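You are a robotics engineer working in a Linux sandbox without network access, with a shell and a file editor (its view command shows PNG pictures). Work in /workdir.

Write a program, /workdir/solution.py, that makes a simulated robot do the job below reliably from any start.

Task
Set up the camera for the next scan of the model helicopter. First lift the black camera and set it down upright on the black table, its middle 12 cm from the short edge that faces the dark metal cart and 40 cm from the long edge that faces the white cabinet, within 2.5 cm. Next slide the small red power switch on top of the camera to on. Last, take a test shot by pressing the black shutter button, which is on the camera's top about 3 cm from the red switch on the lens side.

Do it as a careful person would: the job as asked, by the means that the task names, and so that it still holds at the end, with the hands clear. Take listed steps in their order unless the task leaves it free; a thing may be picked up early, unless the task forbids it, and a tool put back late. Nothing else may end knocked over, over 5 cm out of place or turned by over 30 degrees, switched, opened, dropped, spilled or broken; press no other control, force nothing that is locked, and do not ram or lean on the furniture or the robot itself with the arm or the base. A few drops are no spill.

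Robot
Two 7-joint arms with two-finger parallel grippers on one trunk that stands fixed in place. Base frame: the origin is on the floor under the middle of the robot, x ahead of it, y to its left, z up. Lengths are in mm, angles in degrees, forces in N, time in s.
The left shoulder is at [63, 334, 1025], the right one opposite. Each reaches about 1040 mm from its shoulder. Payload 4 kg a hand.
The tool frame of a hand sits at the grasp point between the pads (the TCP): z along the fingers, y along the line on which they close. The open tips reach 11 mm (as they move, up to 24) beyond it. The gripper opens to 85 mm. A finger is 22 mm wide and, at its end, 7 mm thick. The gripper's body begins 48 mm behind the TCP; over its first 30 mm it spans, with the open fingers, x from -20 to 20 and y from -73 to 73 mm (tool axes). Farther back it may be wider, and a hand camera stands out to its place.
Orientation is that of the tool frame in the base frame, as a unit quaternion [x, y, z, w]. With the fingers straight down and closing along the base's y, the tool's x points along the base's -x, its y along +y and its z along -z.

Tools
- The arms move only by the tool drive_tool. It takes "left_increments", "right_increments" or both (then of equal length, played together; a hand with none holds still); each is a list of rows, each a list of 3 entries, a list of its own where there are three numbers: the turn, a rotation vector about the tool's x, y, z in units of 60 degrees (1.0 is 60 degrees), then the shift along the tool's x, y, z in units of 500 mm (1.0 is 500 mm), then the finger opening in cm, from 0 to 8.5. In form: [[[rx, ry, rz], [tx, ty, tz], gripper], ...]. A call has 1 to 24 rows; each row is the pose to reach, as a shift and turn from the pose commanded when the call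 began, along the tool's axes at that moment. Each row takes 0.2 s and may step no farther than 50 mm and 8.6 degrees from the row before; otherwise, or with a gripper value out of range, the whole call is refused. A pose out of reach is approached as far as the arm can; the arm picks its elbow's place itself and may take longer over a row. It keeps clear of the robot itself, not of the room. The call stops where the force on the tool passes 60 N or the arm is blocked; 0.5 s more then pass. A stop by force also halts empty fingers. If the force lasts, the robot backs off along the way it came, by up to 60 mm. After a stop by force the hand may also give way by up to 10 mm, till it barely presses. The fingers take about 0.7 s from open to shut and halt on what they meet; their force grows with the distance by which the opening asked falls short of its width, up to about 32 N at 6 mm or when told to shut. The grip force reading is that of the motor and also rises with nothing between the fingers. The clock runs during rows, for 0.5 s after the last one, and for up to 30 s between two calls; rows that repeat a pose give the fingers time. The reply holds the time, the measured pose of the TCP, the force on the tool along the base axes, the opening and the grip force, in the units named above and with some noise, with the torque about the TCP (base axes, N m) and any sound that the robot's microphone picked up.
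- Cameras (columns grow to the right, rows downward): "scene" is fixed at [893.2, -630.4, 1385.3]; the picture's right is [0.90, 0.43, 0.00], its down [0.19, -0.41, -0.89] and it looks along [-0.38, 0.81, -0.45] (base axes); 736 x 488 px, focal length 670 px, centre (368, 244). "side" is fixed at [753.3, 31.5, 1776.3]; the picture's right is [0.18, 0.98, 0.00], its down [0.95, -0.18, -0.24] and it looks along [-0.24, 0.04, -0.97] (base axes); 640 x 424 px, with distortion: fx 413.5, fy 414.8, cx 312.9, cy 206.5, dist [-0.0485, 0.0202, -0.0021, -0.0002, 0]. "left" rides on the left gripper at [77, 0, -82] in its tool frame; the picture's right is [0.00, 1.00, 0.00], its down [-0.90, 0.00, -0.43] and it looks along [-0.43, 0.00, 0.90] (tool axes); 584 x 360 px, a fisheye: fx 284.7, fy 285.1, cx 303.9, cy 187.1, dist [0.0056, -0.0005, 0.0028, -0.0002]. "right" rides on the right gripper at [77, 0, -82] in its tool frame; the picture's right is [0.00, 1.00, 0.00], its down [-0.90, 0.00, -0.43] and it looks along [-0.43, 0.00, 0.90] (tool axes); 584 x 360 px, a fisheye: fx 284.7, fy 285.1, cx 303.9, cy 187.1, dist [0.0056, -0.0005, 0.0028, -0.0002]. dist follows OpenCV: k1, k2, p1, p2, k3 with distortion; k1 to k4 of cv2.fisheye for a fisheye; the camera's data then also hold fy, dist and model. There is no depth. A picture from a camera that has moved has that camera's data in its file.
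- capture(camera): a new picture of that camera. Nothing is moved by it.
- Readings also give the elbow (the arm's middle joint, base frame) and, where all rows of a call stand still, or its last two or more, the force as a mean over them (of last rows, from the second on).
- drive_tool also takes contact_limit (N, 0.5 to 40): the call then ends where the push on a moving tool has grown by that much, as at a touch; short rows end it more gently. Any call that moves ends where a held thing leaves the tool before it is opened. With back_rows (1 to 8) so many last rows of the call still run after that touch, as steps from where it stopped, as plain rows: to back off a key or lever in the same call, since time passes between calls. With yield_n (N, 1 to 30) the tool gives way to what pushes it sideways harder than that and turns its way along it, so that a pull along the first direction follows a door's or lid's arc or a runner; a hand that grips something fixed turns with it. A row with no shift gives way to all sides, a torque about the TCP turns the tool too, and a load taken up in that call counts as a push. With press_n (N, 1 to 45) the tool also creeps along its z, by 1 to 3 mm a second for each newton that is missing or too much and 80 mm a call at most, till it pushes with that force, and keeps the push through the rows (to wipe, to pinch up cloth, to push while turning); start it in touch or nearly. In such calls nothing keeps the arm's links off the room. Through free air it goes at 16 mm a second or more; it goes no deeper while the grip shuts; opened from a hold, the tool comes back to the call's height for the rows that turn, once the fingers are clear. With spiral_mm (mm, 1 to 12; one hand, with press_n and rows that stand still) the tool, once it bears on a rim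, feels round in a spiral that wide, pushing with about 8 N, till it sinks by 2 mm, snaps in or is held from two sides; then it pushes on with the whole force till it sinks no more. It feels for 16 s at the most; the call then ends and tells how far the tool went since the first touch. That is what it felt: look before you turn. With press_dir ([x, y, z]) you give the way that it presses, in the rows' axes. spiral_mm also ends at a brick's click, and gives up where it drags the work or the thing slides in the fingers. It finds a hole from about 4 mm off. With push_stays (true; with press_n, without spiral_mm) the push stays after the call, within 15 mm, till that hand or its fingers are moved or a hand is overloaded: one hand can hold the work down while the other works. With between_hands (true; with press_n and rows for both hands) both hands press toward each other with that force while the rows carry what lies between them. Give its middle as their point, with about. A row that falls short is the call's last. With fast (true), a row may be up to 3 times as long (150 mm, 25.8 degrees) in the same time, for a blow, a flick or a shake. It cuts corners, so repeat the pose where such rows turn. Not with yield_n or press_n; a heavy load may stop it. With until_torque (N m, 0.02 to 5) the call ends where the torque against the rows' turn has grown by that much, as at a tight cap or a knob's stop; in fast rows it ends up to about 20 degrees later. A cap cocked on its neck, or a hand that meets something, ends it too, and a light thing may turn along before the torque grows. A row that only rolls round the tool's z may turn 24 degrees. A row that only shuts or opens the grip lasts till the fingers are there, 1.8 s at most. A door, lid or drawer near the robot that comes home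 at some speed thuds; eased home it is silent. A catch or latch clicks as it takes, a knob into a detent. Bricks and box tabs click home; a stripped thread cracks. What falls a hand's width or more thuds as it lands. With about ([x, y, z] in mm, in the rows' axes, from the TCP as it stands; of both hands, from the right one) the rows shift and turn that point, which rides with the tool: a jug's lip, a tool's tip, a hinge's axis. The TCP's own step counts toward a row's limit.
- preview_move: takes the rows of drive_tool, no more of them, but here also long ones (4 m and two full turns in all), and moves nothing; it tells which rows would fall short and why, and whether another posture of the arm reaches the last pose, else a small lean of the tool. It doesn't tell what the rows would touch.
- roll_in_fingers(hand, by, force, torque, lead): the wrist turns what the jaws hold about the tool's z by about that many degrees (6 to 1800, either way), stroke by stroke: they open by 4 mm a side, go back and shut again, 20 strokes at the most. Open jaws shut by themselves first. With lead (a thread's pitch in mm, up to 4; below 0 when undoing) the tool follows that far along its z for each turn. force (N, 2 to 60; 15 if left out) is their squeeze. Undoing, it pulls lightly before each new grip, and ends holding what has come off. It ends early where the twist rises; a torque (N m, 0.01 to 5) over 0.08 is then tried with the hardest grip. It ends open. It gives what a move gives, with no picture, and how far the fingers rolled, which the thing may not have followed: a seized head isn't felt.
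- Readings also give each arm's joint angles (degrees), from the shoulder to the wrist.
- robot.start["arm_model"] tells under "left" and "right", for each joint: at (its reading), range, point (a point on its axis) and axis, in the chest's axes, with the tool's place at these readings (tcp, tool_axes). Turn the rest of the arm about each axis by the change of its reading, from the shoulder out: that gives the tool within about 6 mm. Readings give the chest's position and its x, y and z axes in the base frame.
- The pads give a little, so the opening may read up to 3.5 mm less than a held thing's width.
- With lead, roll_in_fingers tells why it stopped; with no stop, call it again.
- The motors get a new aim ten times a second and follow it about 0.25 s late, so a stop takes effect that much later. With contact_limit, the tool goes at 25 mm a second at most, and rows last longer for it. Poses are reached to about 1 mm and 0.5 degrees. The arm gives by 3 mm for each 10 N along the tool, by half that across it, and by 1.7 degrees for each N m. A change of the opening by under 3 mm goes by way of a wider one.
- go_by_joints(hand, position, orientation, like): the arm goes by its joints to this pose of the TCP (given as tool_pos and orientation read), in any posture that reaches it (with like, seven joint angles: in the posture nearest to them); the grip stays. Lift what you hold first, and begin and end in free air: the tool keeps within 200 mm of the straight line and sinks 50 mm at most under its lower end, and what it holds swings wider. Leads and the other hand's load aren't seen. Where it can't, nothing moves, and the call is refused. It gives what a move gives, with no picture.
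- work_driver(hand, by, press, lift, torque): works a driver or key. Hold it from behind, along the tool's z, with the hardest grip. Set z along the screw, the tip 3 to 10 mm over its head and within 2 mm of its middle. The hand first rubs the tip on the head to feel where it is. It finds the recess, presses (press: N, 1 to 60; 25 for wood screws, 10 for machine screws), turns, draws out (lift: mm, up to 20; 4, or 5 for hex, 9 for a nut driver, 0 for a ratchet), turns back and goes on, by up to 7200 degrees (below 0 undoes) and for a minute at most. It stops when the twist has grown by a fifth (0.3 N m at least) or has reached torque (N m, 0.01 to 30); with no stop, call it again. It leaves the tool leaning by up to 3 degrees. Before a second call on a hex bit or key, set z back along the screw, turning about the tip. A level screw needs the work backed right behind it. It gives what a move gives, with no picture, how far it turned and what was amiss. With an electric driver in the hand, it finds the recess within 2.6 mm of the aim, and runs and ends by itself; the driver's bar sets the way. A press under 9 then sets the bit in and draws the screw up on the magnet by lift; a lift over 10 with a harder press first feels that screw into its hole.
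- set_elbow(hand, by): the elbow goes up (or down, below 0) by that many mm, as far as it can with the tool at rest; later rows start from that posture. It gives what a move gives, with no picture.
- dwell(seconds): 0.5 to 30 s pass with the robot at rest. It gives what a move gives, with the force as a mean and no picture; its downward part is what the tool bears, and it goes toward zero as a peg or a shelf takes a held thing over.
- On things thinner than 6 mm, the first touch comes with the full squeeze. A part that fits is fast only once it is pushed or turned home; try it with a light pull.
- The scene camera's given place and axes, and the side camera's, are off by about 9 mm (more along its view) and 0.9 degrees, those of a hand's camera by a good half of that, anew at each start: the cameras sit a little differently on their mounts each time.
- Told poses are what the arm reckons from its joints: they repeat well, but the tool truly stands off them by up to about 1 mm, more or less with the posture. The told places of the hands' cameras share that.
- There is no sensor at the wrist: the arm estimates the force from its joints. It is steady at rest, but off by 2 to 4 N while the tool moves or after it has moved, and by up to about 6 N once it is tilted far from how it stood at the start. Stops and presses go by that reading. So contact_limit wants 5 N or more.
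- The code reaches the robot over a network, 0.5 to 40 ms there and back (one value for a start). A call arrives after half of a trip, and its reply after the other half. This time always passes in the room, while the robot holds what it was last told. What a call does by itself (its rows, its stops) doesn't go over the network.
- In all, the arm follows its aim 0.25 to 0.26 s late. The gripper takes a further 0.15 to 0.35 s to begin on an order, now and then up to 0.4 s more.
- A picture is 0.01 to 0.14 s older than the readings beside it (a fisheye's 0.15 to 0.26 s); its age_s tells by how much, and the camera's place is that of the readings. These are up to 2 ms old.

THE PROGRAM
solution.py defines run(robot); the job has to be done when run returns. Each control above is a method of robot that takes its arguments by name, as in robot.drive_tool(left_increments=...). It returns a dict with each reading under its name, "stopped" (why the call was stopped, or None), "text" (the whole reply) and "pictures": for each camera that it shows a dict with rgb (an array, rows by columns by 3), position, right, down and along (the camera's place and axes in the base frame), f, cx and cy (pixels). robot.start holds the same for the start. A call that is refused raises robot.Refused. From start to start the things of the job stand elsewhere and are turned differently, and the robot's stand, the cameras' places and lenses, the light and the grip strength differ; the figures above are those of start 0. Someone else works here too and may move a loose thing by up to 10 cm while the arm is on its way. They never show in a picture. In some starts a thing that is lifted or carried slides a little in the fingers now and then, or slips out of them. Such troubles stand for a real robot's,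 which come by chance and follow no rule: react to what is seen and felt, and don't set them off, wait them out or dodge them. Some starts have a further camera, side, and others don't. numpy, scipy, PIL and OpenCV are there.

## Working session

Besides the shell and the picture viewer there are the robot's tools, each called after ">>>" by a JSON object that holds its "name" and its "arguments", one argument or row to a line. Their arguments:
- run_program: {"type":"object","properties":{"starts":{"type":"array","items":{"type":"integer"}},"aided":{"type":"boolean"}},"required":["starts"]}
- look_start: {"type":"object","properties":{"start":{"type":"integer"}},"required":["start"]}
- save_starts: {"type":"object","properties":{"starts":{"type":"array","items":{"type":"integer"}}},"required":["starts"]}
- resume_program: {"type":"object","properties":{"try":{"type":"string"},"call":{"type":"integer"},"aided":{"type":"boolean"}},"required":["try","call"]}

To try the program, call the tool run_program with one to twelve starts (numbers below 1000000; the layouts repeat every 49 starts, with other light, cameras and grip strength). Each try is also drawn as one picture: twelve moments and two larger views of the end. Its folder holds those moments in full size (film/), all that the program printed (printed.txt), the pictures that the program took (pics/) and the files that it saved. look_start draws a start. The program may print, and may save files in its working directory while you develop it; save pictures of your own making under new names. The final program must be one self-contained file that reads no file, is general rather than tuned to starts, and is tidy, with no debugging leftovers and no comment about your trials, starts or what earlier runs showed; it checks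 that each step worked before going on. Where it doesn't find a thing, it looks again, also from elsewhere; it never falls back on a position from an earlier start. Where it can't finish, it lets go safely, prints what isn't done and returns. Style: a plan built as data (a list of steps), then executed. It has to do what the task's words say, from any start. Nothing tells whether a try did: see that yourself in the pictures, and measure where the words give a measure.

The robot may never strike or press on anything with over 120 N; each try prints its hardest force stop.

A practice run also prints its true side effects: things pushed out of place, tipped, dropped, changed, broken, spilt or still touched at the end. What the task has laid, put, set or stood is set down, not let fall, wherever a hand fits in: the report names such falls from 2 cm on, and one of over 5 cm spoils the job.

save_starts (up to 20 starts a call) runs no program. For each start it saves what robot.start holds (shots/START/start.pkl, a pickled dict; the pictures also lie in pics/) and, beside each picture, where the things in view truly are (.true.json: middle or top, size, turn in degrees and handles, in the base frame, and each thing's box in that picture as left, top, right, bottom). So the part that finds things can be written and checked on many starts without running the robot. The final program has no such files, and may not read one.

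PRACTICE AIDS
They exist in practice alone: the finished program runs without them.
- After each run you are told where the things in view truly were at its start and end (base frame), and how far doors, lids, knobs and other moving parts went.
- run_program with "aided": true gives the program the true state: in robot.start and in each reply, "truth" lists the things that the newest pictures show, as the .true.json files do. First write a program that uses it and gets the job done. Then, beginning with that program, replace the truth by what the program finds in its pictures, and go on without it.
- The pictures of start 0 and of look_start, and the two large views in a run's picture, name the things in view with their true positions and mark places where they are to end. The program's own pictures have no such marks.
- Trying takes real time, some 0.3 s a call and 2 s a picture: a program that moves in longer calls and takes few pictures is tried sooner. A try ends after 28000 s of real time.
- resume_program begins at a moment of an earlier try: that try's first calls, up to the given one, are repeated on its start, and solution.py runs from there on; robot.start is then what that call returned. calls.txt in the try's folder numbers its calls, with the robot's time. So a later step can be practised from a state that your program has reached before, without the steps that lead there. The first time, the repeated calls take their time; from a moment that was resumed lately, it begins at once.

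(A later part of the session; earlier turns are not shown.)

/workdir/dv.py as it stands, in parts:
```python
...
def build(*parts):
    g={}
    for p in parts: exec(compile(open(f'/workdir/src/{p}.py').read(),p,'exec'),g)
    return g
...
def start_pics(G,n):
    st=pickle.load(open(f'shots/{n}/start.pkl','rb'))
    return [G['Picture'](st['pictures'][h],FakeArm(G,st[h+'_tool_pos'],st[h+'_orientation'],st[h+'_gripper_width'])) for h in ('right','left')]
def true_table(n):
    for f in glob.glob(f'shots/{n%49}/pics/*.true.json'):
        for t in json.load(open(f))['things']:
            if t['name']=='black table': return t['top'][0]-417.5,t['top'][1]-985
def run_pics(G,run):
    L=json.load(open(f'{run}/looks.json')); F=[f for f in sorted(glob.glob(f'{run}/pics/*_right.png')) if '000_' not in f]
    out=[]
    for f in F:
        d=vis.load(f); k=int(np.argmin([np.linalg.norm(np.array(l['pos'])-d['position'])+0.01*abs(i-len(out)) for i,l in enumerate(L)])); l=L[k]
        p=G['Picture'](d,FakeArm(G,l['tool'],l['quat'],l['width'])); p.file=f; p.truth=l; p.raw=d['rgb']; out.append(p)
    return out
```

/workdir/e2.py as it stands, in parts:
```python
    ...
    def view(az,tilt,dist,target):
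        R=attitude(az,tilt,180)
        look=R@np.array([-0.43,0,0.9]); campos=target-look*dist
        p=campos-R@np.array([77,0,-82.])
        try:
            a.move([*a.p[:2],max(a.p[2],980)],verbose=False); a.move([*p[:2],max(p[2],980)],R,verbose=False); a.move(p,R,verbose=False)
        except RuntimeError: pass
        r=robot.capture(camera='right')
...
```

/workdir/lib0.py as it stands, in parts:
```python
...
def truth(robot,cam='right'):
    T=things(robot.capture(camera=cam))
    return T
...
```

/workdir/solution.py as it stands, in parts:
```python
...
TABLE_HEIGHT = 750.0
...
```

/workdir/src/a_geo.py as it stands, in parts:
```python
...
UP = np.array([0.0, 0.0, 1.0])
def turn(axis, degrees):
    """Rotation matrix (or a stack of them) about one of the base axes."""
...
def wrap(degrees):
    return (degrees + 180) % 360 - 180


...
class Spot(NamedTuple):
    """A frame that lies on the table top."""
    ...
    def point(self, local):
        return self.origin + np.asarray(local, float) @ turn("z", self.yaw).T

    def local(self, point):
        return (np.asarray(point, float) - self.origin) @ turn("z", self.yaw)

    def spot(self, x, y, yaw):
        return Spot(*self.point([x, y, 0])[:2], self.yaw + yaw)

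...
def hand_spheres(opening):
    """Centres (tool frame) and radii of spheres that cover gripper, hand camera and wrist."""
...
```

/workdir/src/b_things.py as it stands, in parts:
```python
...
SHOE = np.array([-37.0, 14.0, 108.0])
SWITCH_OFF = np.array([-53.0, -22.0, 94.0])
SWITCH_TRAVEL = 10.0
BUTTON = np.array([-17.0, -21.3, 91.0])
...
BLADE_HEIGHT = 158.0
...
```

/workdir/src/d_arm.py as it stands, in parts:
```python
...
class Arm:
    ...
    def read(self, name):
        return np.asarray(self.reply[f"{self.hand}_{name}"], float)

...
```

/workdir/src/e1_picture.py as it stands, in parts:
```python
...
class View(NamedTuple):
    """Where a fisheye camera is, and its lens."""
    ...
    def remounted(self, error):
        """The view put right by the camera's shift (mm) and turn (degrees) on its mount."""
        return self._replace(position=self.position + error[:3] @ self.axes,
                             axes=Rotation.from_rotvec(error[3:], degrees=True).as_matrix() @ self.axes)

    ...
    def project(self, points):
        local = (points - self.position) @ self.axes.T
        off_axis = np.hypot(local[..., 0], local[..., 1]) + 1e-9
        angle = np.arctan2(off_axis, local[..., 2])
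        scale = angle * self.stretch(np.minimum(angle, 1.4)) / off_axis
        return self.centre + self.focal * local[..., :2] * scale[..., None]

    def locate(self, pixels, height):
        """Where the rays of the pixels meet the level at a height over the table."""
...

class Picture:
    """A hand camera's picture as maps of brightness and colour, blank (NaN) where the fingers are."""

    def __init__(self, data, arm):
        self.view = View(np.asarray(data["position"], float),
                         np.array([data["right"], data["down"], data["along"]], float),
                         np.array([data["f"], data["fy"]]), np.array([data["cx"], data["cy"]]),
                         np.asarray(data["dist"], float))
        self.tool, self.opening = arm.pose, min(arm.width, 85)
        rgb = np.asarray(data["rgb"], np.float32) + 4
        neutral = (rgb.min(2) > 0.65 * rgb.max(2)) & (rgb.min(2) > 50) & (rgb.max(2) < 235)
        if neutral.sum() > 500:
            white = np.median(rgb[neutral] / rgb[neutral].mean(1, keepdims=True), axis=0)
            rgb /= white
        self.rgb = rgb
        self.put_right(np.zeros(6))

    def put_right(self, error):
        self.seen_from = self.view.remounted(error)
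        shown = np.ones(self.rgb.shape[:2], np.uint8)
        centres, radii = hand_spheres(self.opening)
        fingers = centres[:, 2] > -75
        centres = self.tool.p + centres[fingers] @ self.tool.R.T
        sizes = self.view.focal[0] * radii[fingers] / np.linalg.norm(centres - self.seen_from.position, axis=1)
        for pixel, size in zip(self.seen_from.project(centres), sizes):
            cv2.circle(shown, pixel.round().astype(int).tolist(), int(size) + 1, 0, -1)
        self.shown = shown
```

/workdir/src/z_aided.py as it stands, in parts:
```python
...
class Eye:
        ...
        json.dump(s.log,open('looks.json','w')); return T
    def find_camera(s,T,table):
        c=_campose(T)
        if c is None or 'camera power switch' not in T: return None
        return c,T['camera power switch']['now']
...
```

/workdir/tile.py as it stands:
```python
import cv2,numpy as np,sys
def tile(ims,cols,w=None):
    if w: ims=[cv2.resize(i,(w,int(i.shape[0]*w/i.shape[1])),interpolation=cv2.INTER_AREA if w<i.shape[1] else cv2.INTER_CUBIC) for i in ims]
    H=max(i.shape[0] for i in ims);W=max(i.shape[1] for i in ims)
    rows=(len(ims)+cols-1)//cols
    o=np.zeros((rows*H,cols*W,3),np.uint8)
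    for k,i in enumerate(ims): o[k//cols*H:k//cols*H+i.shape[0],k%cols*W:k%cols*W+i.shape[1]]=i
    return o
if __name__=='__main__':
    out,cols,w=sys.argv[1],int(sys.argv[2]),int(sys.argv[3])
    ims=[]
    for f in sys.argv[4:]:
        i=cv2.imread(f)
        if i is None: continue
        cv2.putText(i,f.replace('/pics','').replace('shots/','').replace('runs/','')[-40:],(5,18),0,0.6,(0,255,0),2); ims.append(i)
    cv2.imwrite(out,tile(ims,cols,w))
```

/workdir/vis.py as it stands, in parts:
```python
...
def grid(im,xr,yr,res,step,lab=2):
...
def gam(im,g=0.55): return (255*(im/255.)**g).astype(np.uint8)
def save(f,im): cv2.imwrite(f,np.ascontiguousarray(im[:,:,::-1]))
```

View /workdir/v/a.png

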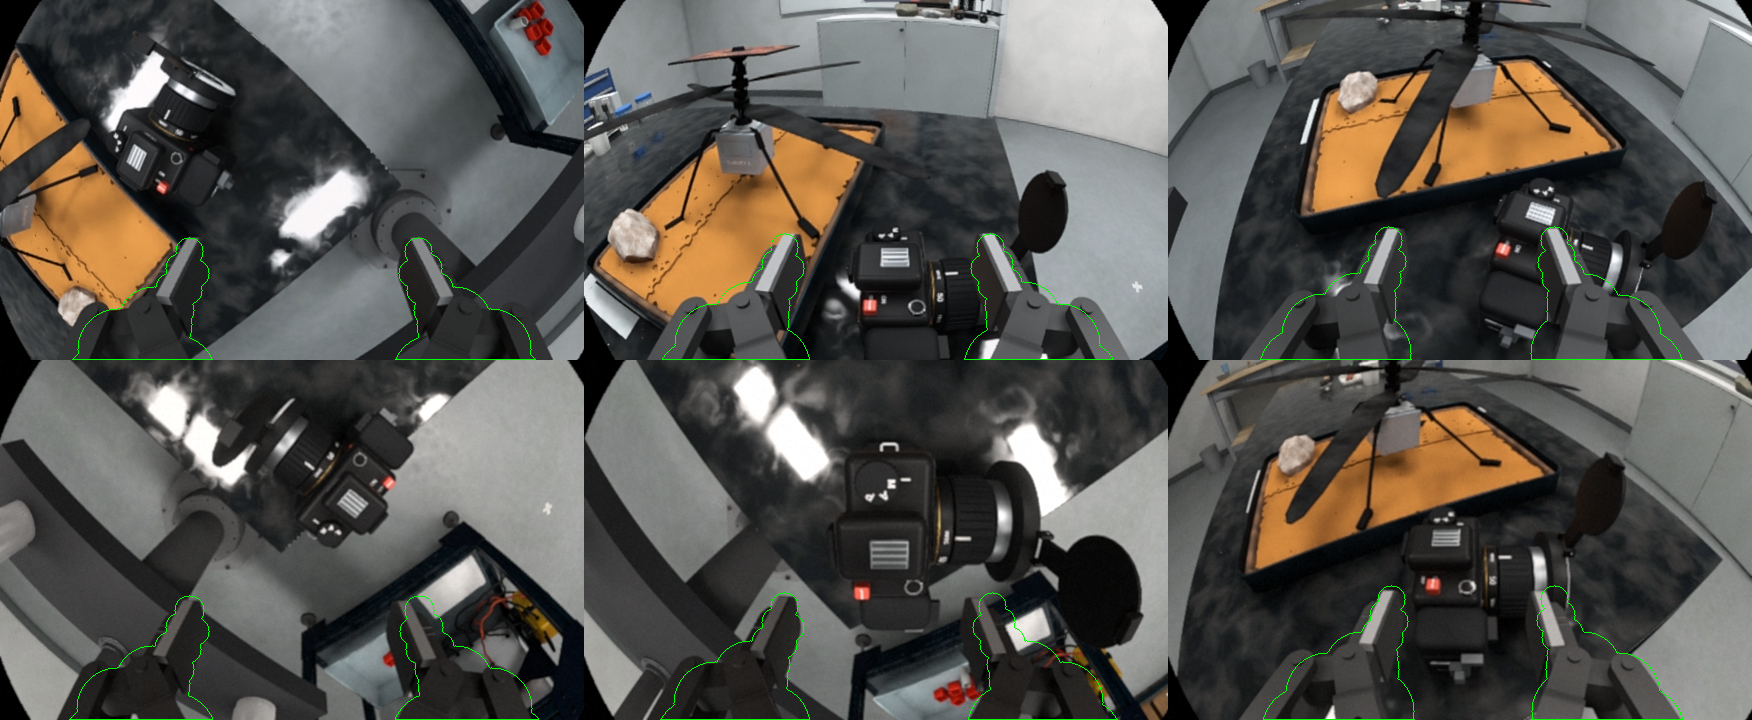

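View /workdir/v/b.png

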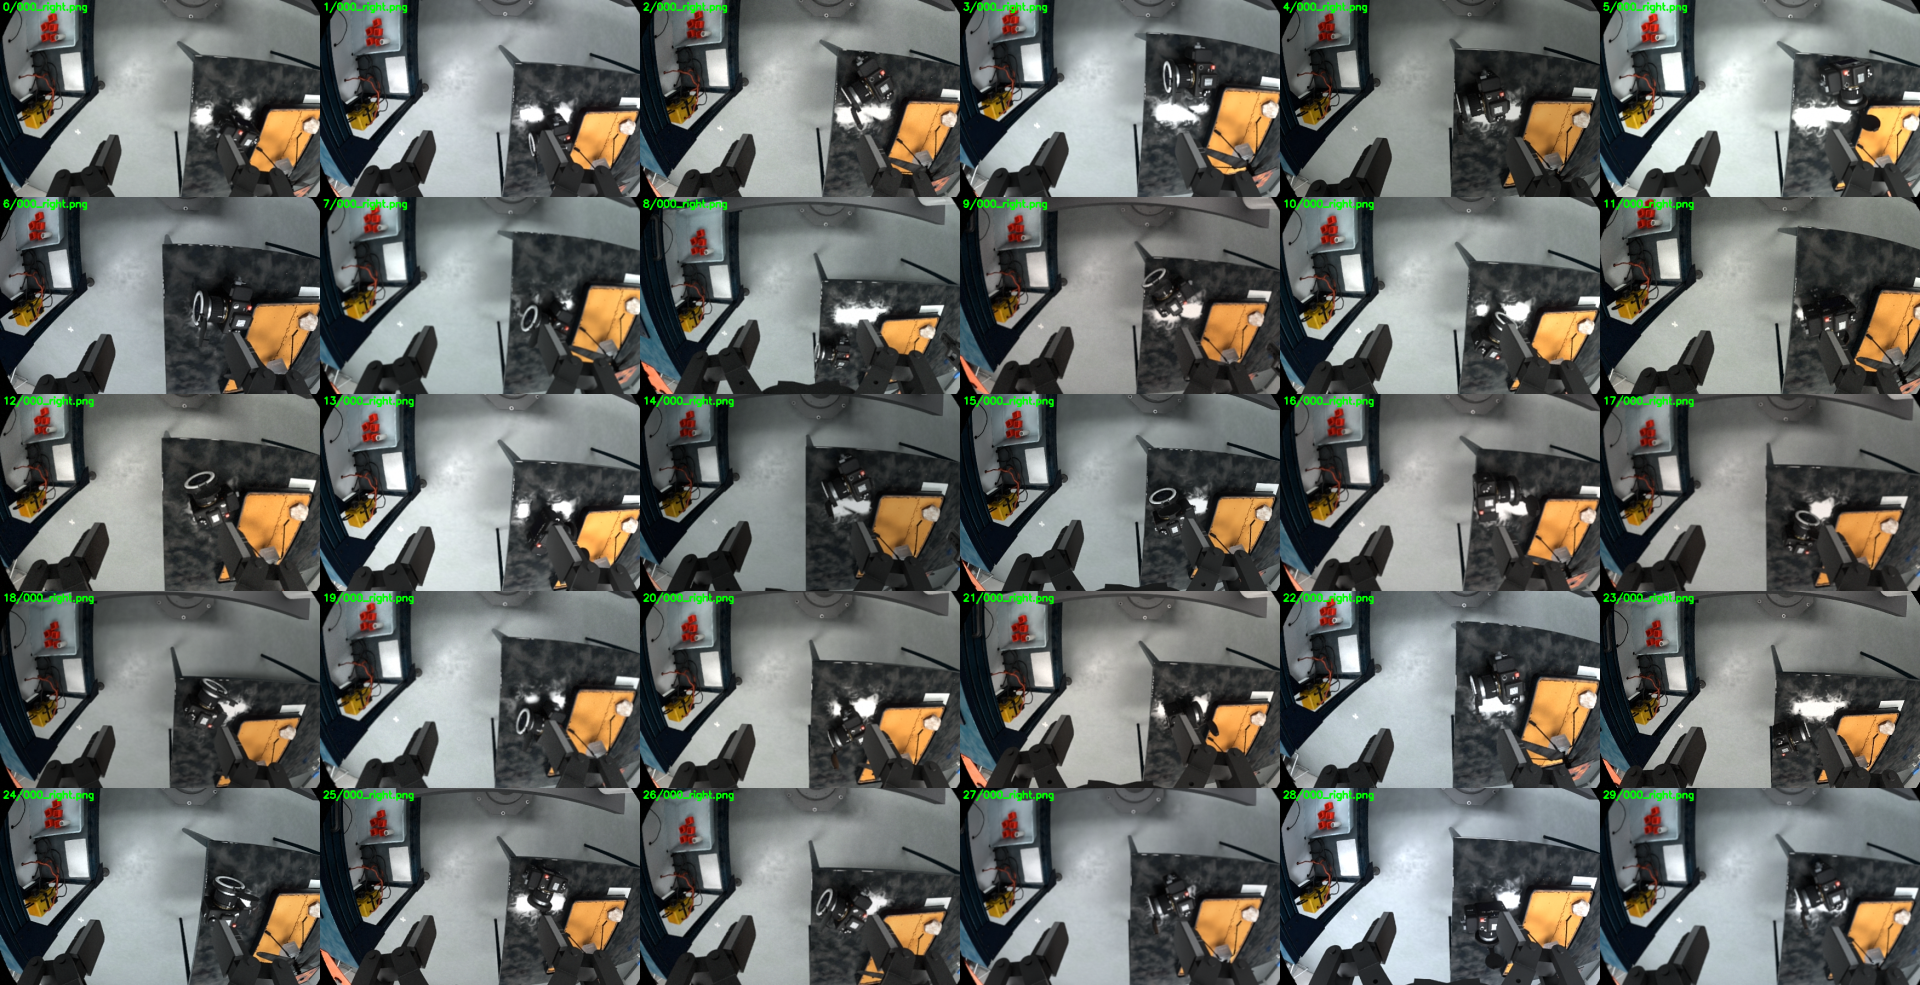

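```bash
cd /workdir; python3 - <<'E'
s=open('src/e1_picture.py').read()
i=s.index('class Picture:')
s=s[:i]+'''class Picture:
    """A hand camera's picture as maps of brightness, redness and orangeness."""

    def __init__(self, data, arm):
        self.told = View(np.asarray(data["position"], float),
                         np.array([data["right"], data["down"], data["along"]], float),
                         np.array([data["f"], data["fy"]]), np.array([data["cx"], data["cy"]]),
                         np.asarray(data["dist"], float))
        self.tool, self.opening = arm.pose, min(arm.width, 85)
        rgb = np.asarray(data["rgb"], np.float32) + 4
        neutral = rgb[(rgb.min(2) > 0.65 * rgb.max(2)) & (rgb.min(2) > 50) & (rgb.max(2) < 235)]
        if len(neutral) > 500:
            rgb /= np.median(neutral / neutral.mean(1, keepdims=True), axis=0)
        red, green, blue = rgb.transpose(2, 0, 1)
        self.grey = rgb.mean(2)
        self.red = (red - np.maximum(green, blue) - np.abs(green - blue)) / (red + 30)
        self.orange = np.clip(np.minimum(red - green, green - blue) / (red + 30) / 0.15, 0, 1)
        self.put_right(np.zeros(6))

    def put_right(self, mount):
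        """Takes the camera's error on its mount into account, and masks the fingers out."""
        self.view = self.told.remounted(mount)
        self.hidden = np.zeros_like(self.grey)
        centres, radii = hand_spheres(self.opening)
        fingers = centres[:, 2] > -75
        centres = self.tool.p + centres[fingers] @ self.tool.R.T
        sizes = self.view.focal[0] * radii[fingers] / np.linalg.norm(centres - self.view.position, axis=1)
        for pixel, size in zip(self.view.project(centres), sizes):
            cv2.circle(self.hidden, pixel.round().astype(int).tolist(), int(size) + 1, 1, -1)
        rows, columns = np.indices(self.grey.shape)
        self.hidden[np.hypot(columns - self.view.centre[0], rows - self.view.centre[1]) > self.view.focal[0]] = 1

    def at_pixels(self, image, pixels):
        """A map's values at the pixels; NaN outside the picture and behind the fingers."""
        where = np.moveaxis(pixels[..., ::-1], -1, 0)
        return np.where(map_coordinates(self.hidden, where, order=0, cval=1) > 0, np.nan,
                        map_coordinates(image, where, order=1))

    def at(self, image, points):
        return self.at_pixels(image, self.view.project(points))


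def level_grid(xs, ys, height):
    return np.stack(np.broadcast_arrays(xs[:, None], ys[None], float(height)), -1)


def mean_seen(values, axis=None, least=1):
    """The mean of the values that are not NaN; fewer than the least number count for less."""
    return np.nansum(values, axis) / np.maximum(np.isfinite(values).sum(axis), least)
'''
open('src/e1_picture.py','w').write(s)
E
cat > src/e2_table.py <<'E'
# ---------------------------------------------------------------- finding the table

MOUNT_SPREAD = np.array([4, 4, 6, 0.5, 0.5, 0.5])  # how far a hand camera is off its told place, mm and degrees


def edge_contrast(inner, outer):
    """Near 1 where the dark table top borders on the light floor."""
    return np.nan_to_num(np.clip(np.log(outer / inner), 0, 1))


def find_corner(picture):
    """The table's near right corner, roughly, as a frame with y along the long edge; or None."""
    step, length = 5, 70
    xs, ys = np.arange(100, 1200, step), np.arange(-600, 800, step)
    found = []
    for yaw in range(-30, 31, 2):
        frame = Spot(0, 0, yaw)
        grey = picture.at(picture.grey, frame.point(level_grid(xs, ys, 0)))
        near = edge_contrast(grey[4:, 2:-2], grey[:-4, 2:-2])
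        short = edge_contrast(grey[2:-2, 4:], grey[2:-2, :-4])
        near = cv2.blur(near, (length, 3), anchor=(0, 1), borderType=cv2.BORDER_CONSTANT)
        short = cv2.blur(short, (3, length), anchor=(1, 0), borderType=cv2.BORDER_CONSTANT)
        score = np.sqrt(np.maximum(near * short, 0))
        i, j = np.unravel_index(score.argmax(), score.shape)
        found.append((score[i, j], frame.spot(xs[i + 2], ys[j + 2], 0)))
    score, corner = max(found)
    return corner if score > 0.4 else None


def find_depth(pictures, table):
    """How far the far long edge is from the near one, roughly; or None."""
    xs, ys = np.arange(480, 1400, 4), np.arange(20, 400, 10)
    grey = np.array([picture.at(picture.grey, table.point(level_grid(xs, ys, 0))) for picture in pictures])
    score = gaussian_filter1d(edge_contrast(grey[:, :-6], grey[:, 6:]).mean(2).max(0), 2)
    return float(xs[score.argmax() + 3]) if score.max() > 0.35 else None


def edge_points(depth, edges, shares):
    """Points of the near (0), short (1) and far (2) edge in the table's frame, and their outward normals."""
    starts = np.array([[0, 15, 0], [15, 0, 0], [depth, 15, 0]])[edges]
    spans = np.array([[0, 600, 0], [depth - 30, 0, 0], [0, 600, 0]])[edges]
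    return starts + shares[:, None] * spans, np.array([[-1, 0, 0], [0, -1, 0], [1, 0, 0]])[edges]


def trace_edges(picture, table, depth, reach):
    """Where the table's edges show, within reach (pixels) of where they should: edge, share, pixel, normal."""
    edges, shares = np.repeat(np.arange(3), 60), np.tile(np.linspace(0, 1, 60), 3)
    points, outward = edge_points(depth, edges, shares)
    from_above = ((points - table.local(picture.view.position)) * outward).sum(1) > 0
    pixels, ahead = (picture.view.project(table.point(points + shift)) for shift in (0, np.cross(UP, outward)))
    tangents = (ahead - pixels) / np.linalg.norm(ahead - pixels, axis=1, keepdims=True)
    normals = tangents[:, ::-1] * [-1, 1]
    offsets = np.arange(-reach - 4, reach + 4.1, 0.5)
    lines = pixels[:, None] + offsets[:, None] * normals[:, None]
    grey = np.mean([picture.at_pixels(picture.grey, lines + side * tangents[:, None]) for side in (-2, 0, 2)], 0)
    slope = gaussian_filter1d(grey, 2, axis=1, order=1)
    usable = from_above & np.isfinite(grey).all(1)
    peaks = np.nan_to_num(slope)[:, 8:-8].argmax(1) + 8
    rows = np.arange(len(peaks))
    before, top, after = (slope[rows, peaks + k] for k in (-1, 0, 1))
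    usable &= (grey[rows, peaks + 7] > 1.7 * grey[rows, peaks - 7]) & (top > np.maximum(before, after))
    shift = offsets[peaks] + 0.25 * (before - after) / np.minimum(before - 2 * top + after, -1e-6)
    return edges[usable], shares[usable], (pixels + shift[:, None] * normals)[usable], normals[usable]


def fit_table(pictures, table, depth):
    """Fits the table's frame and depth and the camera's mount to the edges in all pictures; or None."""
    def misses(values):
        return np.concatenate([
            ((picture.told.remounted(values[4:]).project(Spot(*values[:3]).point(
                edge_points(values[3], edges, shares)[0])) - pixels) * normals).sum(1)
            for picture, (edges, shares, pixels, normals) in zip(pictures, traces)])

    def residuals(values, scale):
        miss = misses(values) / scale
        return np.r_[0.4 * np.sign(miss) * np.sqrt(np.log1p(miss ** 2)), values[4:] / MOUNT_SPREAD]

    values = np.r_[table, depth, np.zeros(6)]
    for reach, scale in ((20, 4), (8, 1.5), (3, 0.7)):
        traces = [trace_edges(picture, Spot(*values[:3]), values[3], reach) for picture in pictures]
        values = least_squares(residuals, values, args=(scale,), max_nfev=25).x
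        for picture in pictures:
            picture.put_right(values[4:])
    fitting = np.concatenate([trace[0] for trace in traces])[np.abs(misses(values)) < 1]
    DEBUG.update(misses=misses(values), traces=traces, counts=np.bincount(fitting, minlength=3))
    if np.bincount(fitting, minlength=3).min() < 20 or np.abs(values[4:] / MOUNT_SPREAD).max() > 4:
        return None
    return Spot(*values[:3]), values[3], values[4:]
DEBUG={}
E
python3 - <<'E'
from dv import *
import time
G=build('head','a_geo','b_things','e1_picture','e2_table')
for n in range(30):
    p=start_pics(G,n)[0]; t=time.time(); c=G['find_corner'](p); tt=true_table(n)
    print(n,c and np.array(c)-[*tt,0],round(time.time()-t,2))
for n in (1,16):
    P=run_pics(G,f'runs/014_start{n}'); p0=start_pics(G,n)[0]
    c=G['find_corner'](p0); S=[p0]+P[:7]
    d=G['find_depth'](S,c); t=time.time(); r=G['fit_table'](S,c,d); print(n,d,np.array(r[0])-[*true_table(n),0],r[1],r[2].round(2).tolist(),G['DEBUG']['counts'],np.median(np.abs(G['DEBUG']['misses'])),time.time()-t)
    r=G['fit_table']([p0]+P,c,d); print(n,d,np.array(r[0])-[*true_table(n),0],r[1],r[2].round(2).tolist(),G['DEBUG']['counts'],np.median(np.abs(G['DEBUG']['misses'])))
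E
```

```text
0 [ 9.5 -5.   0. ] 0.28
1 [-0.5  0.   0. ] 0.22
2 [ 9.5 -5.   0. ] 0.24
3 [-0.5  0.   0. ] 0.23
4 [-5.5  0.   0. ] 0.23
5 [0.5 0.  0. ] 0.23
6 [-5.5  5.   0. ] 0.22
7 [-5.5  0.   0. ] 0.28
8 [-14.5   5.    0. ] 0.23
9 [ 0.5 -5.   0. ] 0.23
10 [-10.5  -5.    0. ] 0.22
11 [ 4.5 -5.   0. ] 0.25
12 [-10.5   0.    0. ] 0.28
13 [-9.5  5.   0. ] 0.23
14 [-0.5 -5.   0. ] 0.32
15 [0.8 3.9 2. ] 0.24
16 [ -0.5 -10.    0. ] 0.34
17 [-15.5   0.    0. ] 0.24
18 [-13.7  -0.3  -2. ] 0.24
19 [-0.5  0.   0. ] 0.26
20 [-8.5  6.3 -2. ] 0.25
21 [-5.5 -5.   0. ] 0.25
22 [9.5 0.  0. ] 0.25
23 [-12.7  -0.3  -2. ] 0.24
24 [ -4.5 -15.    0. ] 0.25
25 [-5.5 -5.   0. ] 0.23
26 [-21.6  10.   -2. ] 0.24
27 [ -0.5 -10.    0. ] 0.25
28 [-0.5 -5.   0. ] 0.25
29 [-0.5 -5.   0. ] 0.24
1 836.0 [ 0.9  1.  -0. ] 834.0794669918163 [1.17, 0.04, -2.83, -0.0, 0.34, -0.11] [275 125 146] 0.08842991285396856 0.20719552040100098
1 836.0 [ 1.   1.1 -0.1] 834.6556882804247 [0.65, -0.41, -2.84, 0.05, 0.28, -0.14] [428 371 576] 0.14690304706629337
16 820.0 [-0.3  0.3 -0.1] 831.0622350520151 [4.92, -0.87, -8.45, 0.0, 0.2, 0.09] [255  84 148] 0.11427509633264786 0.2597208023071289
16 820.0 [-0.1 -0.1 -0.1] 831.4245687825312 [5.06, -1.14, -8.27, -0.03, 0.22, 0.05] [885 471 742] 0.1288944925565991
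```

```bash
cd /workdir; cat > o1.py <<'E'
from dv import *
import tile
G=build('head','a_geo','b_things','e1_picture','e2_table')
ims=[]
for n,idx in ((1,[1,6,9,10,13,17,19]),(16,[0,1,7,8,9,10,26])):
    P=run_pics(G,f'runs/014_start{n}'); p0=start_pics(G,n)[0]
    c=G['find_corner'](p0); S=[p0]+P[:7]
    r=G['fit_table'](S,c,G['find_depth'](S,c))
    for i in idx:
        p=P[i]; p.put_right(r[2]); cam=G['Spot'](*p.truth['camera'])
        us=np.arange(-70,0,0.25); vs=np.arange(35,-40,-0.25)
        H=np.where(vs>-7,109,np.where(us[:,None]<-30,97,91)+0*vs)
        g=np.stack(np.broadcast_arrays(us[:,None],vs[None],H),-1).transpose(1,0,2)
        px=p.view.project(cam.point(g)).astype(np.float32)
        im=cv2.remap(p.raw,px[...,0],px[...,1],cv2.INTER_CUBIC); im=vis.gam(im,0.75)
        for u,v in ((-37,14),(-53+p.truth['switch'],-22),(-17,-21.3)):
            cv2.drawMarker(im,(int((u+70)*4),int((35-v)*4)),(0,255,0),cv2.MARKER_CROSS,10,1)
        cv2.putText(im,f'{n}:{i}',(3,14),0,0.5,(255,255,0),1)
        ims.append(im)
vis.save('v/a.png',tile.tile(ims,7))
E
python3 o1.py
```

```text
(no output)
```

View /workdir/v/a.png

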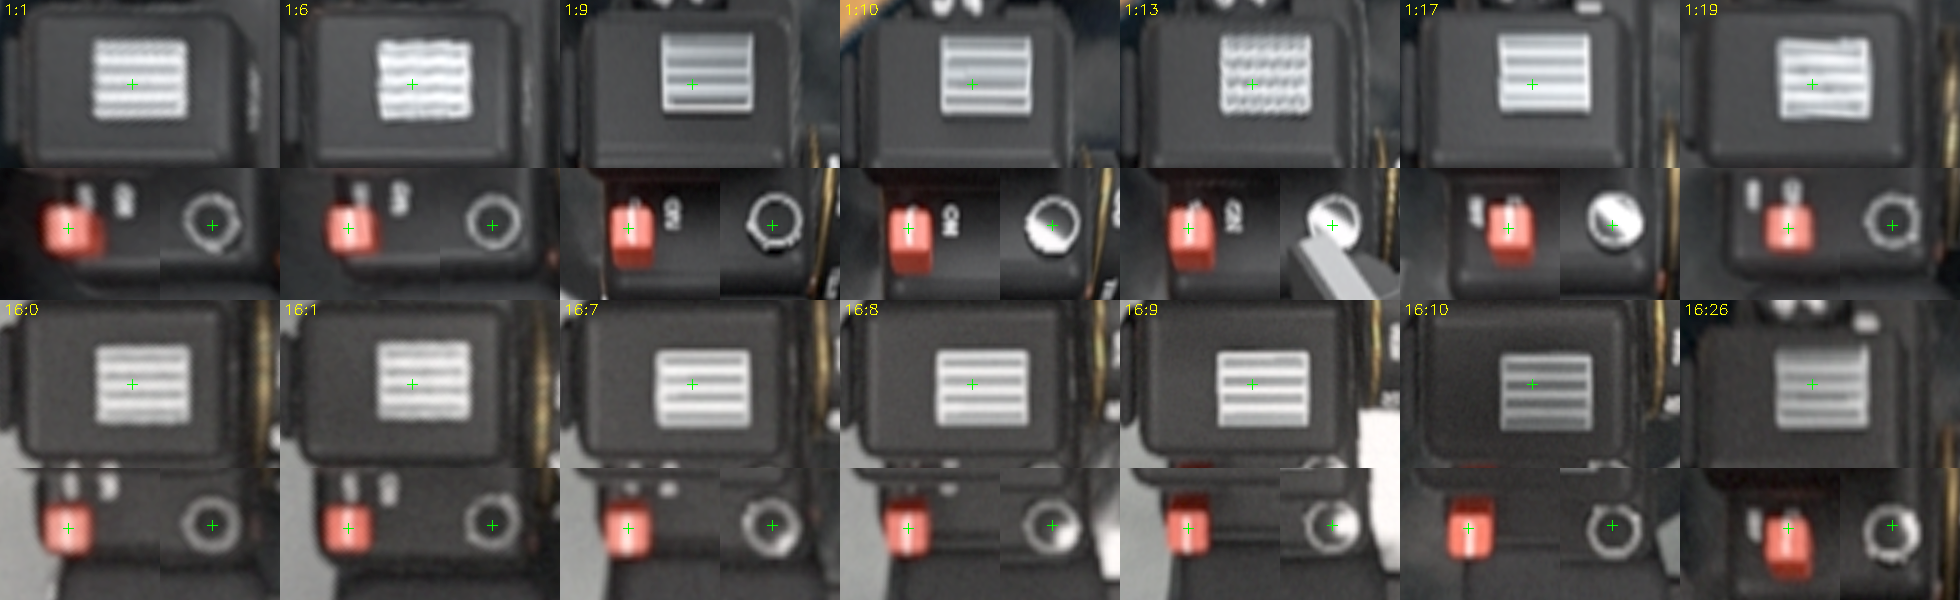

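```bash
cd /workdir; sed -i 's/^SHOE = .*/SHOE, SHOE_HALF = np.array([-34.0, 14.0, 111.0]), np.array([11.5, 9.5, 0.0])/' src/b_things.py
sed -i 's/^BUTTON = .*/BUTTON, BUTTON_RADIUS = np.array([-17.0, -21.3, 91.0]), 6.0/' src/b_things.py
cat > src/e3_things.py <<'E'
# ---------------------------------------------------------------- finding the helicopter and the camera

def see_through(pictures, table, xs, ys, height):
    """For a level over the table, how orange the background is behind each of its points in any picture."""
    points = table.point(level_grid(xs, ys, height))
    return np.nan_to_num([picture.at(picture.orange, points) for picture in pictures]).max(0).astype(np.float32)


def find_tray(pictures, table, depth):
    """The x range and the near y of the tray with the orange board, in the table's frame; or None."""
    xs, ys = np.arange(0, depth, 4), np.arange(0, 900, 4)
    board = (see_through(pictures, table, xs, ys, TRAY_HEIGHT) > 0.7).astype(np.uint8)
    _, _, stats, _ = cv2.connectedComponentsWithStats(cv2.morphologyEx(board, cv2.MORPH_OPEN, np.ones((5, 5))))
    if stats[1:, cv2.CC_STAT_AREA].max(initial=0) < 3000:
        return None
    j, i, _, rows, _ = stats[1 + stats[1:, cv2.CC_STAT_AREA].argmax()]
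    return xs[i] - TRAY_RIM, xs[i + rows - 1] + TRAY_RIM, ys[j] - TRAY_RIM


def find_blade(pictures, table, depth):
    """The frame of the blade that points toward the short edge, seen dark against the board; or None."""
    step = 3
    xs, ys = np.arange(0, depth, step), np.arange(-50, 450, step)
    clear = see_through(pictures, table, xs, ys, BLADE_HEIGHT)
    around = level_grid(*[np.arange(-50, 51) * step] * 2, 0)
    found = []
    for direction in range(20, 161):
        lengthwise, across, _ = np.moveaxis(around @ turn("z", direction), -1, 0)
        outside = np.maximum(np.abs(across) - np.interp(lengthwise, *BLADE_OUTLINE), -lengthwise)
        weight = np.where(lengthwise < 140, 1 + 3 * (np.abs(lengthwise) < 20) * (np.abs(across) < 10), 0)
        blade, border = weight * (outside < -2), weight * (outside > 2) * (outside < 14)
        score = cv2.filter2D(clear, -1, border / border.sum() - blade / blade.sum(), borderType=cv2.BORDER_CONSTANT)
        i, j = np.unravel_index(score.argmax(), score.shape)
        found.append((score[i, j], table.spot(xs[i], ys[j], direction)))
    score, blade = max(found)
    DEBUG.update(score=score, clear=clear)
    return blade if score > 0.6 else None


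def shoe_and_ring(picture, cameras):
    """How well the bright flash shoe and the shutter's ring show for cameras given as rows (x, y, yaw)."""
    def brightness(local):
        points = np.c_[cameras[:, :2], np.full(len(cameras), TABLE_HEIGHT)][:, None]
        return picture.at(picture.grey, points + local @ turn("z", -cameras[:, 2]))

    def contrast(bright, dark):
        bright, dark = brightness(bright), brightness(dark)
        level = mean_seen(bright, 1)[:, None] + 10
        return mean_seen(np.clip((bright - dark) / level, -1, 1), 1, least=bright.shape[1] * 0.7)

    side = np.c_[np.ones(8), np.linspace(-0.9, 0.9, 8), np.zeros(8)]
    square = np.concatenate([side @ turn("z", quarter) for quarter in (0, 90, 180, 270)])
    circle = turn("z", np.arange(0, 360, 18))[:, 0]
    margin = np.array([1.3, 1.3, 0])
    return (contrast(SHOE + square * (SHOE_HALF - margin), SHOE + square * (SHOE_HALF + margin)),
            contrast(BUTTON + circle * BUTTON_RADIUS, BUTTON + circle * (BUTTON_RADIUS + 3)))


def red_knobs(picture):
    """Where the red spots of the power switch's size are, taken to be at its height."""
    red = cv2.morphologyEx((picture.red > 0.25).astype(np.uint8), cv2.MORPH_CLOSE, np.ones((5, 5)))
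    _, _, stats, middles = cv2.connectedComponentsWithStats(red)
    points = picture.view.locate(middles[1:], SWITCH_OFF[2])
    distances = np.linalg.norm(points - picture.view.position, axis=1)
    areas = stats[1:, cv2.CC_STAT_AREA] * (distances / picture.view.focal[0]) ** 2
    return points[(areas > 30) & (areas < 300) & (distances < 520)]


def find_camera(picture):
    """The upright camera's frame and how far its power switch is slid (mm); or None."""
    yaws, slides = (grid.ravel() for grid in np.meshgrid(np.arange(-180, 180, 3.0), [0, 0.5, 1]))
    switches = np.einsum("kij,kj->ki", turn("z", yaws), SWITCH_OFF + np.outer(slides, [SWITCH_TRAVEL, 0, 0]))
    found = []
    for knob in red_knobs(picture):
        def placed(values):
            return Spot(*values).spot(*-SHOE[:2], 0)

        def misfit(values):
            slide, aside, _ = placed(values).local(knob) - SWITCH_OFF
            astray = np.hypot(slide - np.clip(slide, 0, SWITCH_TRAVEL), aside)
            shoe, ring = shoe_and_ring(picture, np.array([placed(values)]))
            return 0.01 * astray ** 2 - shoe[0] - 0.7 * ring[0]

        guesses = np.c_[(knob - switches)[:, :2], yaws]
        shoe, ring = shoe_and_ring(picture, guesses)
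        for index in np.argsort(-shoe - 0.7 * ring)[:3]:
            if shoe[index] > 0.2:
                first = np.array(Spot(*guesses[index]).spot(*SHOE[:2], 0))
                fit = minimize(misfit, first, method="Nelder-Mead", options={
                    "initial_simplex": first + np.r_[np.diag([1.5, 1.5, 3]), np.zeros((1, 3))],
                    "xatol": 0.1, "fatol": 0.01})
                found.append((-fit.fun, placed(fit.x), placed(fit.x).local(knob)[0] - SWITCH_OFF[0]))
    if not found:
        return None
    score, camera, slide = max(found)
    DEBUG.update(score=score, parts=np.ravel(shoe_and_ring(picture, np.array([camera]))), found=found)
    return (camera._replace(yaw=wrap(camera.yaw)), slide) if score > 0.5 else None
E
cat >> src/b_things.py <<'E'
BLADE_OUTLINE = [0, 10, 70, 140], [5, 11, 17, 22]  # half its width, by the distance from the tip
TRAY_HEIGHT, TRAY_RIM = 48.0, 14.0
E
cat > o2.py <<'E'
from dv import *
import tile,sys,time
G=build('head','a_geo','b_things','e1_picture','e2_table','e3_things'); D=G['DEBUG']
ims=[]
for run in sys.argv[1:]:
    n=int(run.split('start')[1].strip('/'))
    P=run_pics(G,run); p0=start_pics(G,n)[0]
    c=G['find_corner'](p0); S=[p0]+P[:7]
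    T,dep,m=G['fit_table'](S,c,G['find_depth'](S,c))
    for p in P: p.put_right(m)
    t=time.time(); b=G['find_blade'](P[3:6],T,dep); print('blade',b and (T.local(b.origin),b.yaw),D['score'],G['find_tray'](P[3:6],T,dep),time.time()-t)
    ims.append((D['clear']*255).astype(np.uint8)[...,None].repeat(3,2))
    for i,p in enumerate(P):
        D.clear(); t=time.time(); r=G['find_camera'](p); tr=p.truth
        if r and tr['camera']:
            c=G['Spot'](*tr['camera']); e=c.local(r[0].point(G['BUTTON']))-G['BUTTON']
            print(i,p.file[-13:-10],'dist %d'%np.linalg.norm(p.view.position-c.point(G['BUTTON'])),'btn err',e[:2],'yaw %.1f'%G['wrap'](r[0].yaw-c.yaw),'sw %.1f/%s'%(r[1],tr['switch']),'score %.2f'%D['score'],D['parts'].round(2).tolist(),len(G['red_knobs'](p)),'%.2fs'%(time.time()-t))
        else: print(i,p.file[-13:-10],r,tr['camera'] and 'truth',D.get('score'),len(G['red_knobs'](p)))
vis.save('v/a.png',tile.tile(ims,6,400))
E
python3 o2.py runs/014_start1 runs/014_start16
```

```text
blade (array([315., 190.,   0.]), np.float64(63.95458306691662)) 0.80501777 (np.float64(142.0), np.float64(654.0), np.float64(242.0)) 0.6052937507629395
0 010 dist 342 btn err [-0.6  1. ] yaw -0.4 sw -0.7/0.0 score 0.94 [0.54, 0.58] 1 0.12s
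1 015 dist 310 btn err [-0.3  0.4] yaw -0.2 sw -0.7/0.0 score 1.00 [0.65, 0.51] 1 0.11s
2 020 None truth 0.39371688095819907 1
3 028 dist 400 btn err [-0.3  0.3] yaw -1.0 sw -0.6/0.0 score 0.72 [0.44, 0.41] 1 0.14s
4 031 dist 394 btn err [-0.3  0.8] yaw -0.7 sw -0.6/0.0 score 0.83 [0.52, 0.47] 1 0.14s
5 036 dist 398 btn err [0.5 0.1] yaw 0.0 sw -0.2/0.0 score 0.73 [0.43, 0.42] 1 0.11s
6 041 dist 298 btn err [0.6 0.5] yaw 0.2 sw -0.7/0.0 score 1.02 [0.67, 0.51] 2 0.17s
7 051 dist 275 btn err [0.8 0.8] yaw 0.5 sw -0.6/0.0 score 1.09 [0.67, 0.6] 1 0.13s
8 054 dist 227 btn err [0.8 0.8] yaw 0.4 sw -0.7/0.0 score 1.10 [0.65, 0.65] 1 0.12s
9 058 dist 181 btn err [1. 1.] yaw 1.1 sw -0.4/0.0 score 1.14 [0.66, 0.68] 1 0.12s
10 079 dist 167 btn err [0.5 0.1] yaw 0.3 sw -0.2/0.0 score 1.12 [0.64, 0.69] 1 0.10s
11 089 dist 287 btn err [0.7 0.8] yaw 1.3 sw -0.9/0.0 score 1.04 [0.59, 0.66] 1 0.12s
12 092 dist 237 btn err [-2.4 -1.6] yaw -4.2 sw 2.5/0.0 score 0.64 [0.61, 0.05] 1 0.13s
13 096 dist 191 btn err [0.9 0.9] yaw 1.5 sw -0.6/0.0 score 1.11 [0.62, 0.7] 1 0.12s
14 113 dist 191 btn err [0.4 0.5] yaw 0.3 sw 9.8/10.0 score 1.15 [0.64, 0.72] 1 0.11s
15 120 dist 291 btn err [0.7 1.7] yaw 1.0 sw 9.7/10.0 score 1.08 [0.62, 0.67] 1 0.08s
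16 123 dist 253 btn err [1.  1.4] yaw 0.6 sw 9.3/10.0 score 1.12 [0.65, 0.68] 1 0.06s
17 127 dist 217 btn err [0.9 1.4] yaw 0.8 sw 9.4/10.0 score 1.13 [0.65, 0.68] 1 0.08s
18 136 dist 218 btn err [0.7 1.3] yaw 0.8 sw 9.5/10.0 score 1.11 [0.63, 0.68] 1 0.07s
19 144 dist 297 btn err [0.4 0.8] yaw 0.4 sw 9.5/10.0 score 1.06 [0.65, 0.59] 1 0.06s
blade (array([315., 190.,   0.]), np.float64(63.938711129185556)) 0.77480984 (np.float64(142.0), np.float64(654.0), np.float64(238.0)) 0.6174869537353516
0 006 dist 298 btn err [-0.1  0.1] yaw 0.2 sw -0.0/0.0 score 1.02 [0.65, 0.54] 1 0.10s
1 015 dist 281 btn err [0.1 0.8] yaw 0.6 sw -0.6/0.0 score 1.02 [0.66, 0.53] 1 0.11s
2 020 dist 274 btn err [-0.8  0.6] yaw 0.5 sw 0.3/0.0 score 1.02 [0.66, 0.52] 1 0.11s
3 027 None truth None 1
4 030 None truth None 1
5 034 dist 324 btn err [-1.1  1.6] yaw 1.5 sw -0.4/0.0 score 1.00 [0.63, 0.55] 1 0.11s
6 039 dist 293 btn err [-0.8  1. ] yaw 0.7 sw -0.4/0.0 score 1.00 [0.64, 0.51] 2 0.12s
7 048 dist 272 btn err [-0.2 -0.6] yaw 0.3 sw 0.2/0.0 score 1.10 [0.67, 0.62] 4 0.34s
8 052 dist 236 btn err [-0.1 -0.2] yaw 0.7 sw -0.2/0.0 score 1.08 [0.69, 0.57] 4 0.27s
9 055 dist 201 btn err [ 0.  -0.2] yaw 0.6 sw -0.1/0.0 score 1.10 [0.69, 0.59] 3 0.11s
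10 077 dist 201 btn err [ 0.5 -1. ] yaw 0.1 sw -0.0/0.0 score 1.09 [0.68, 0.6] 2 0.15s
11 086 dist 283 btn err [ 0.2 -1.5] yaw 0.0 sw -0.5/0.0 score 1.02 [0.62, 0.58] 1 0.11s
12 089 dist 240 btn err [ 0.6 -1.5] yaw 0.3 sw -0.4/0.0 score 1.12 [0.67, 0.64] 1 0.09s
13 092 dist 199 btn err [ 0.3 -1.4] yaw 0.4 sw -0.4/0.0 score 1.10 [0.66, 0.64] 1 0.10s
14 104 dist 214 btn err [-0.6 -1.7] yaw 0.6 sw -0.3/0.0 score 1.08 [0.68, 0.57] 1 0.09s
15 110 dist 281 btn err [-0.5 -2.2] yaw 0.8 sw -0.5/0.0 score 1.03 [0.64, 0.57] 1 0.10s
16 113 dist 232 btn err [-0.3 -2. ] yaw 1.4 sw -0.6/0.0 score 1.07 [0.62, 0.65] 1 0.10s
17 117 dist 187 btn err [-0.1 -2.8] yaw 1.3 sw -0.3/0.0 score 1.09 [0.62, 0.67] 1 0.10s
18 137 dist 186 btn err [-0.2 -2.7] yaw 0.8 sw -0.3/0.0 score 1.07 [0.62, 0.64] 1 0.08s
19 143 dist 302 btn err [-0.4 -1.8] yaw 0.8 sw -0.5/0.0 score 0.80 [0.58, 0.31] 1 0.09s
20 147 dist 261 btn err [-0.8 -2.3] yaw 0.1 sw -0.1/0.0 score 0.60 [0.6, 0.0] 1 0.10s
21 150 dist 224 btn err [-0.7 -2.3] yaw 0.3 sw 0.1/0.0 score 1.04 [0.6, 0.62] 1 0.08s
22 168 dist 223 btn err [-0.7 -2.8] yaw 0.1 sw 10.3/10.0 score 1.05 [0.62, 0.62] 1 0.07s
23 173 dist 296 btn err [-0.  -1.8] yaw 1.1 sw 9.6/10.0 score 1.00 [0.61, 0.57] 1 0.08s
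24 176 dist 259 btn err [ 0.  -1.9] yaw 0.6 sw 9.6/10.0 score 1.01 [0.58, 0.62] 1 0.10s
25 179 dist 223 btn err [ 0.3 -2.1] yaw 1.3 sw 9.4/10.0 score 1.06 [0.61, 0.65] 1 0.09s
26 189 dist 224 btn err [ 0.3 -2.3] yaw 1.4 sw 9.3/10.0 score 1.06 [0.6, 0.65] 1 0.11s
27 195 dist 303 btn err [-0.9 -1.8] yaw 0.5 sw 9.9/10.0 score 1.02 [0.63, 0.55] 1 0.11s
```

View /workdir/v/a.png

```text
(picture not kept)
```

```bash
cd /workdir; cat > o3.py <<'E'
from dv import *
import tile,sys,time
G=build('head','a_geo','b_things','e1_picture','e2_table','e3_things'); D=G['DEBUG']
ims=[]
run='runs/014_start1';n=1
P=run_pics(G,run); p0=start_pics(G,n)[0]
c=G['find_corner'](p0); S=[p0]+P[:7]
T,dep,m=G['fit_table'](S,c,G['find_depth'](S,c))
for p in P: p.put_right(m)
for h in (158,150):
  for i in (3,4,5,10,13,17):
    p=P[i]; xs=np.arange(240,440,0.7); ys=np.arange(120,400,0.7)
    px=p.view.project(T.point(G['level_grid'](xs,ys,h))).astype(np.float32).transpose(1,0,2)
    im=cv2.remap(p.raw,np.ascontiguousarray(px[...,0]),np.ascontiguousarray(px[...,1]),cv2.INTER_CUBIC)
    im=vis.grid(im,(240,440),(120,400),0.7,20,2)
    cv2.drawMarker(im,(int(58/.7),int(37/.7)),(0,255,0),cv2.MARKER_CROSS,10,1); ims.append(im)
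vis.save('v/a.png',tile.tile(ims,6))
E
python3 o3.py
```

```text
(no output)
```

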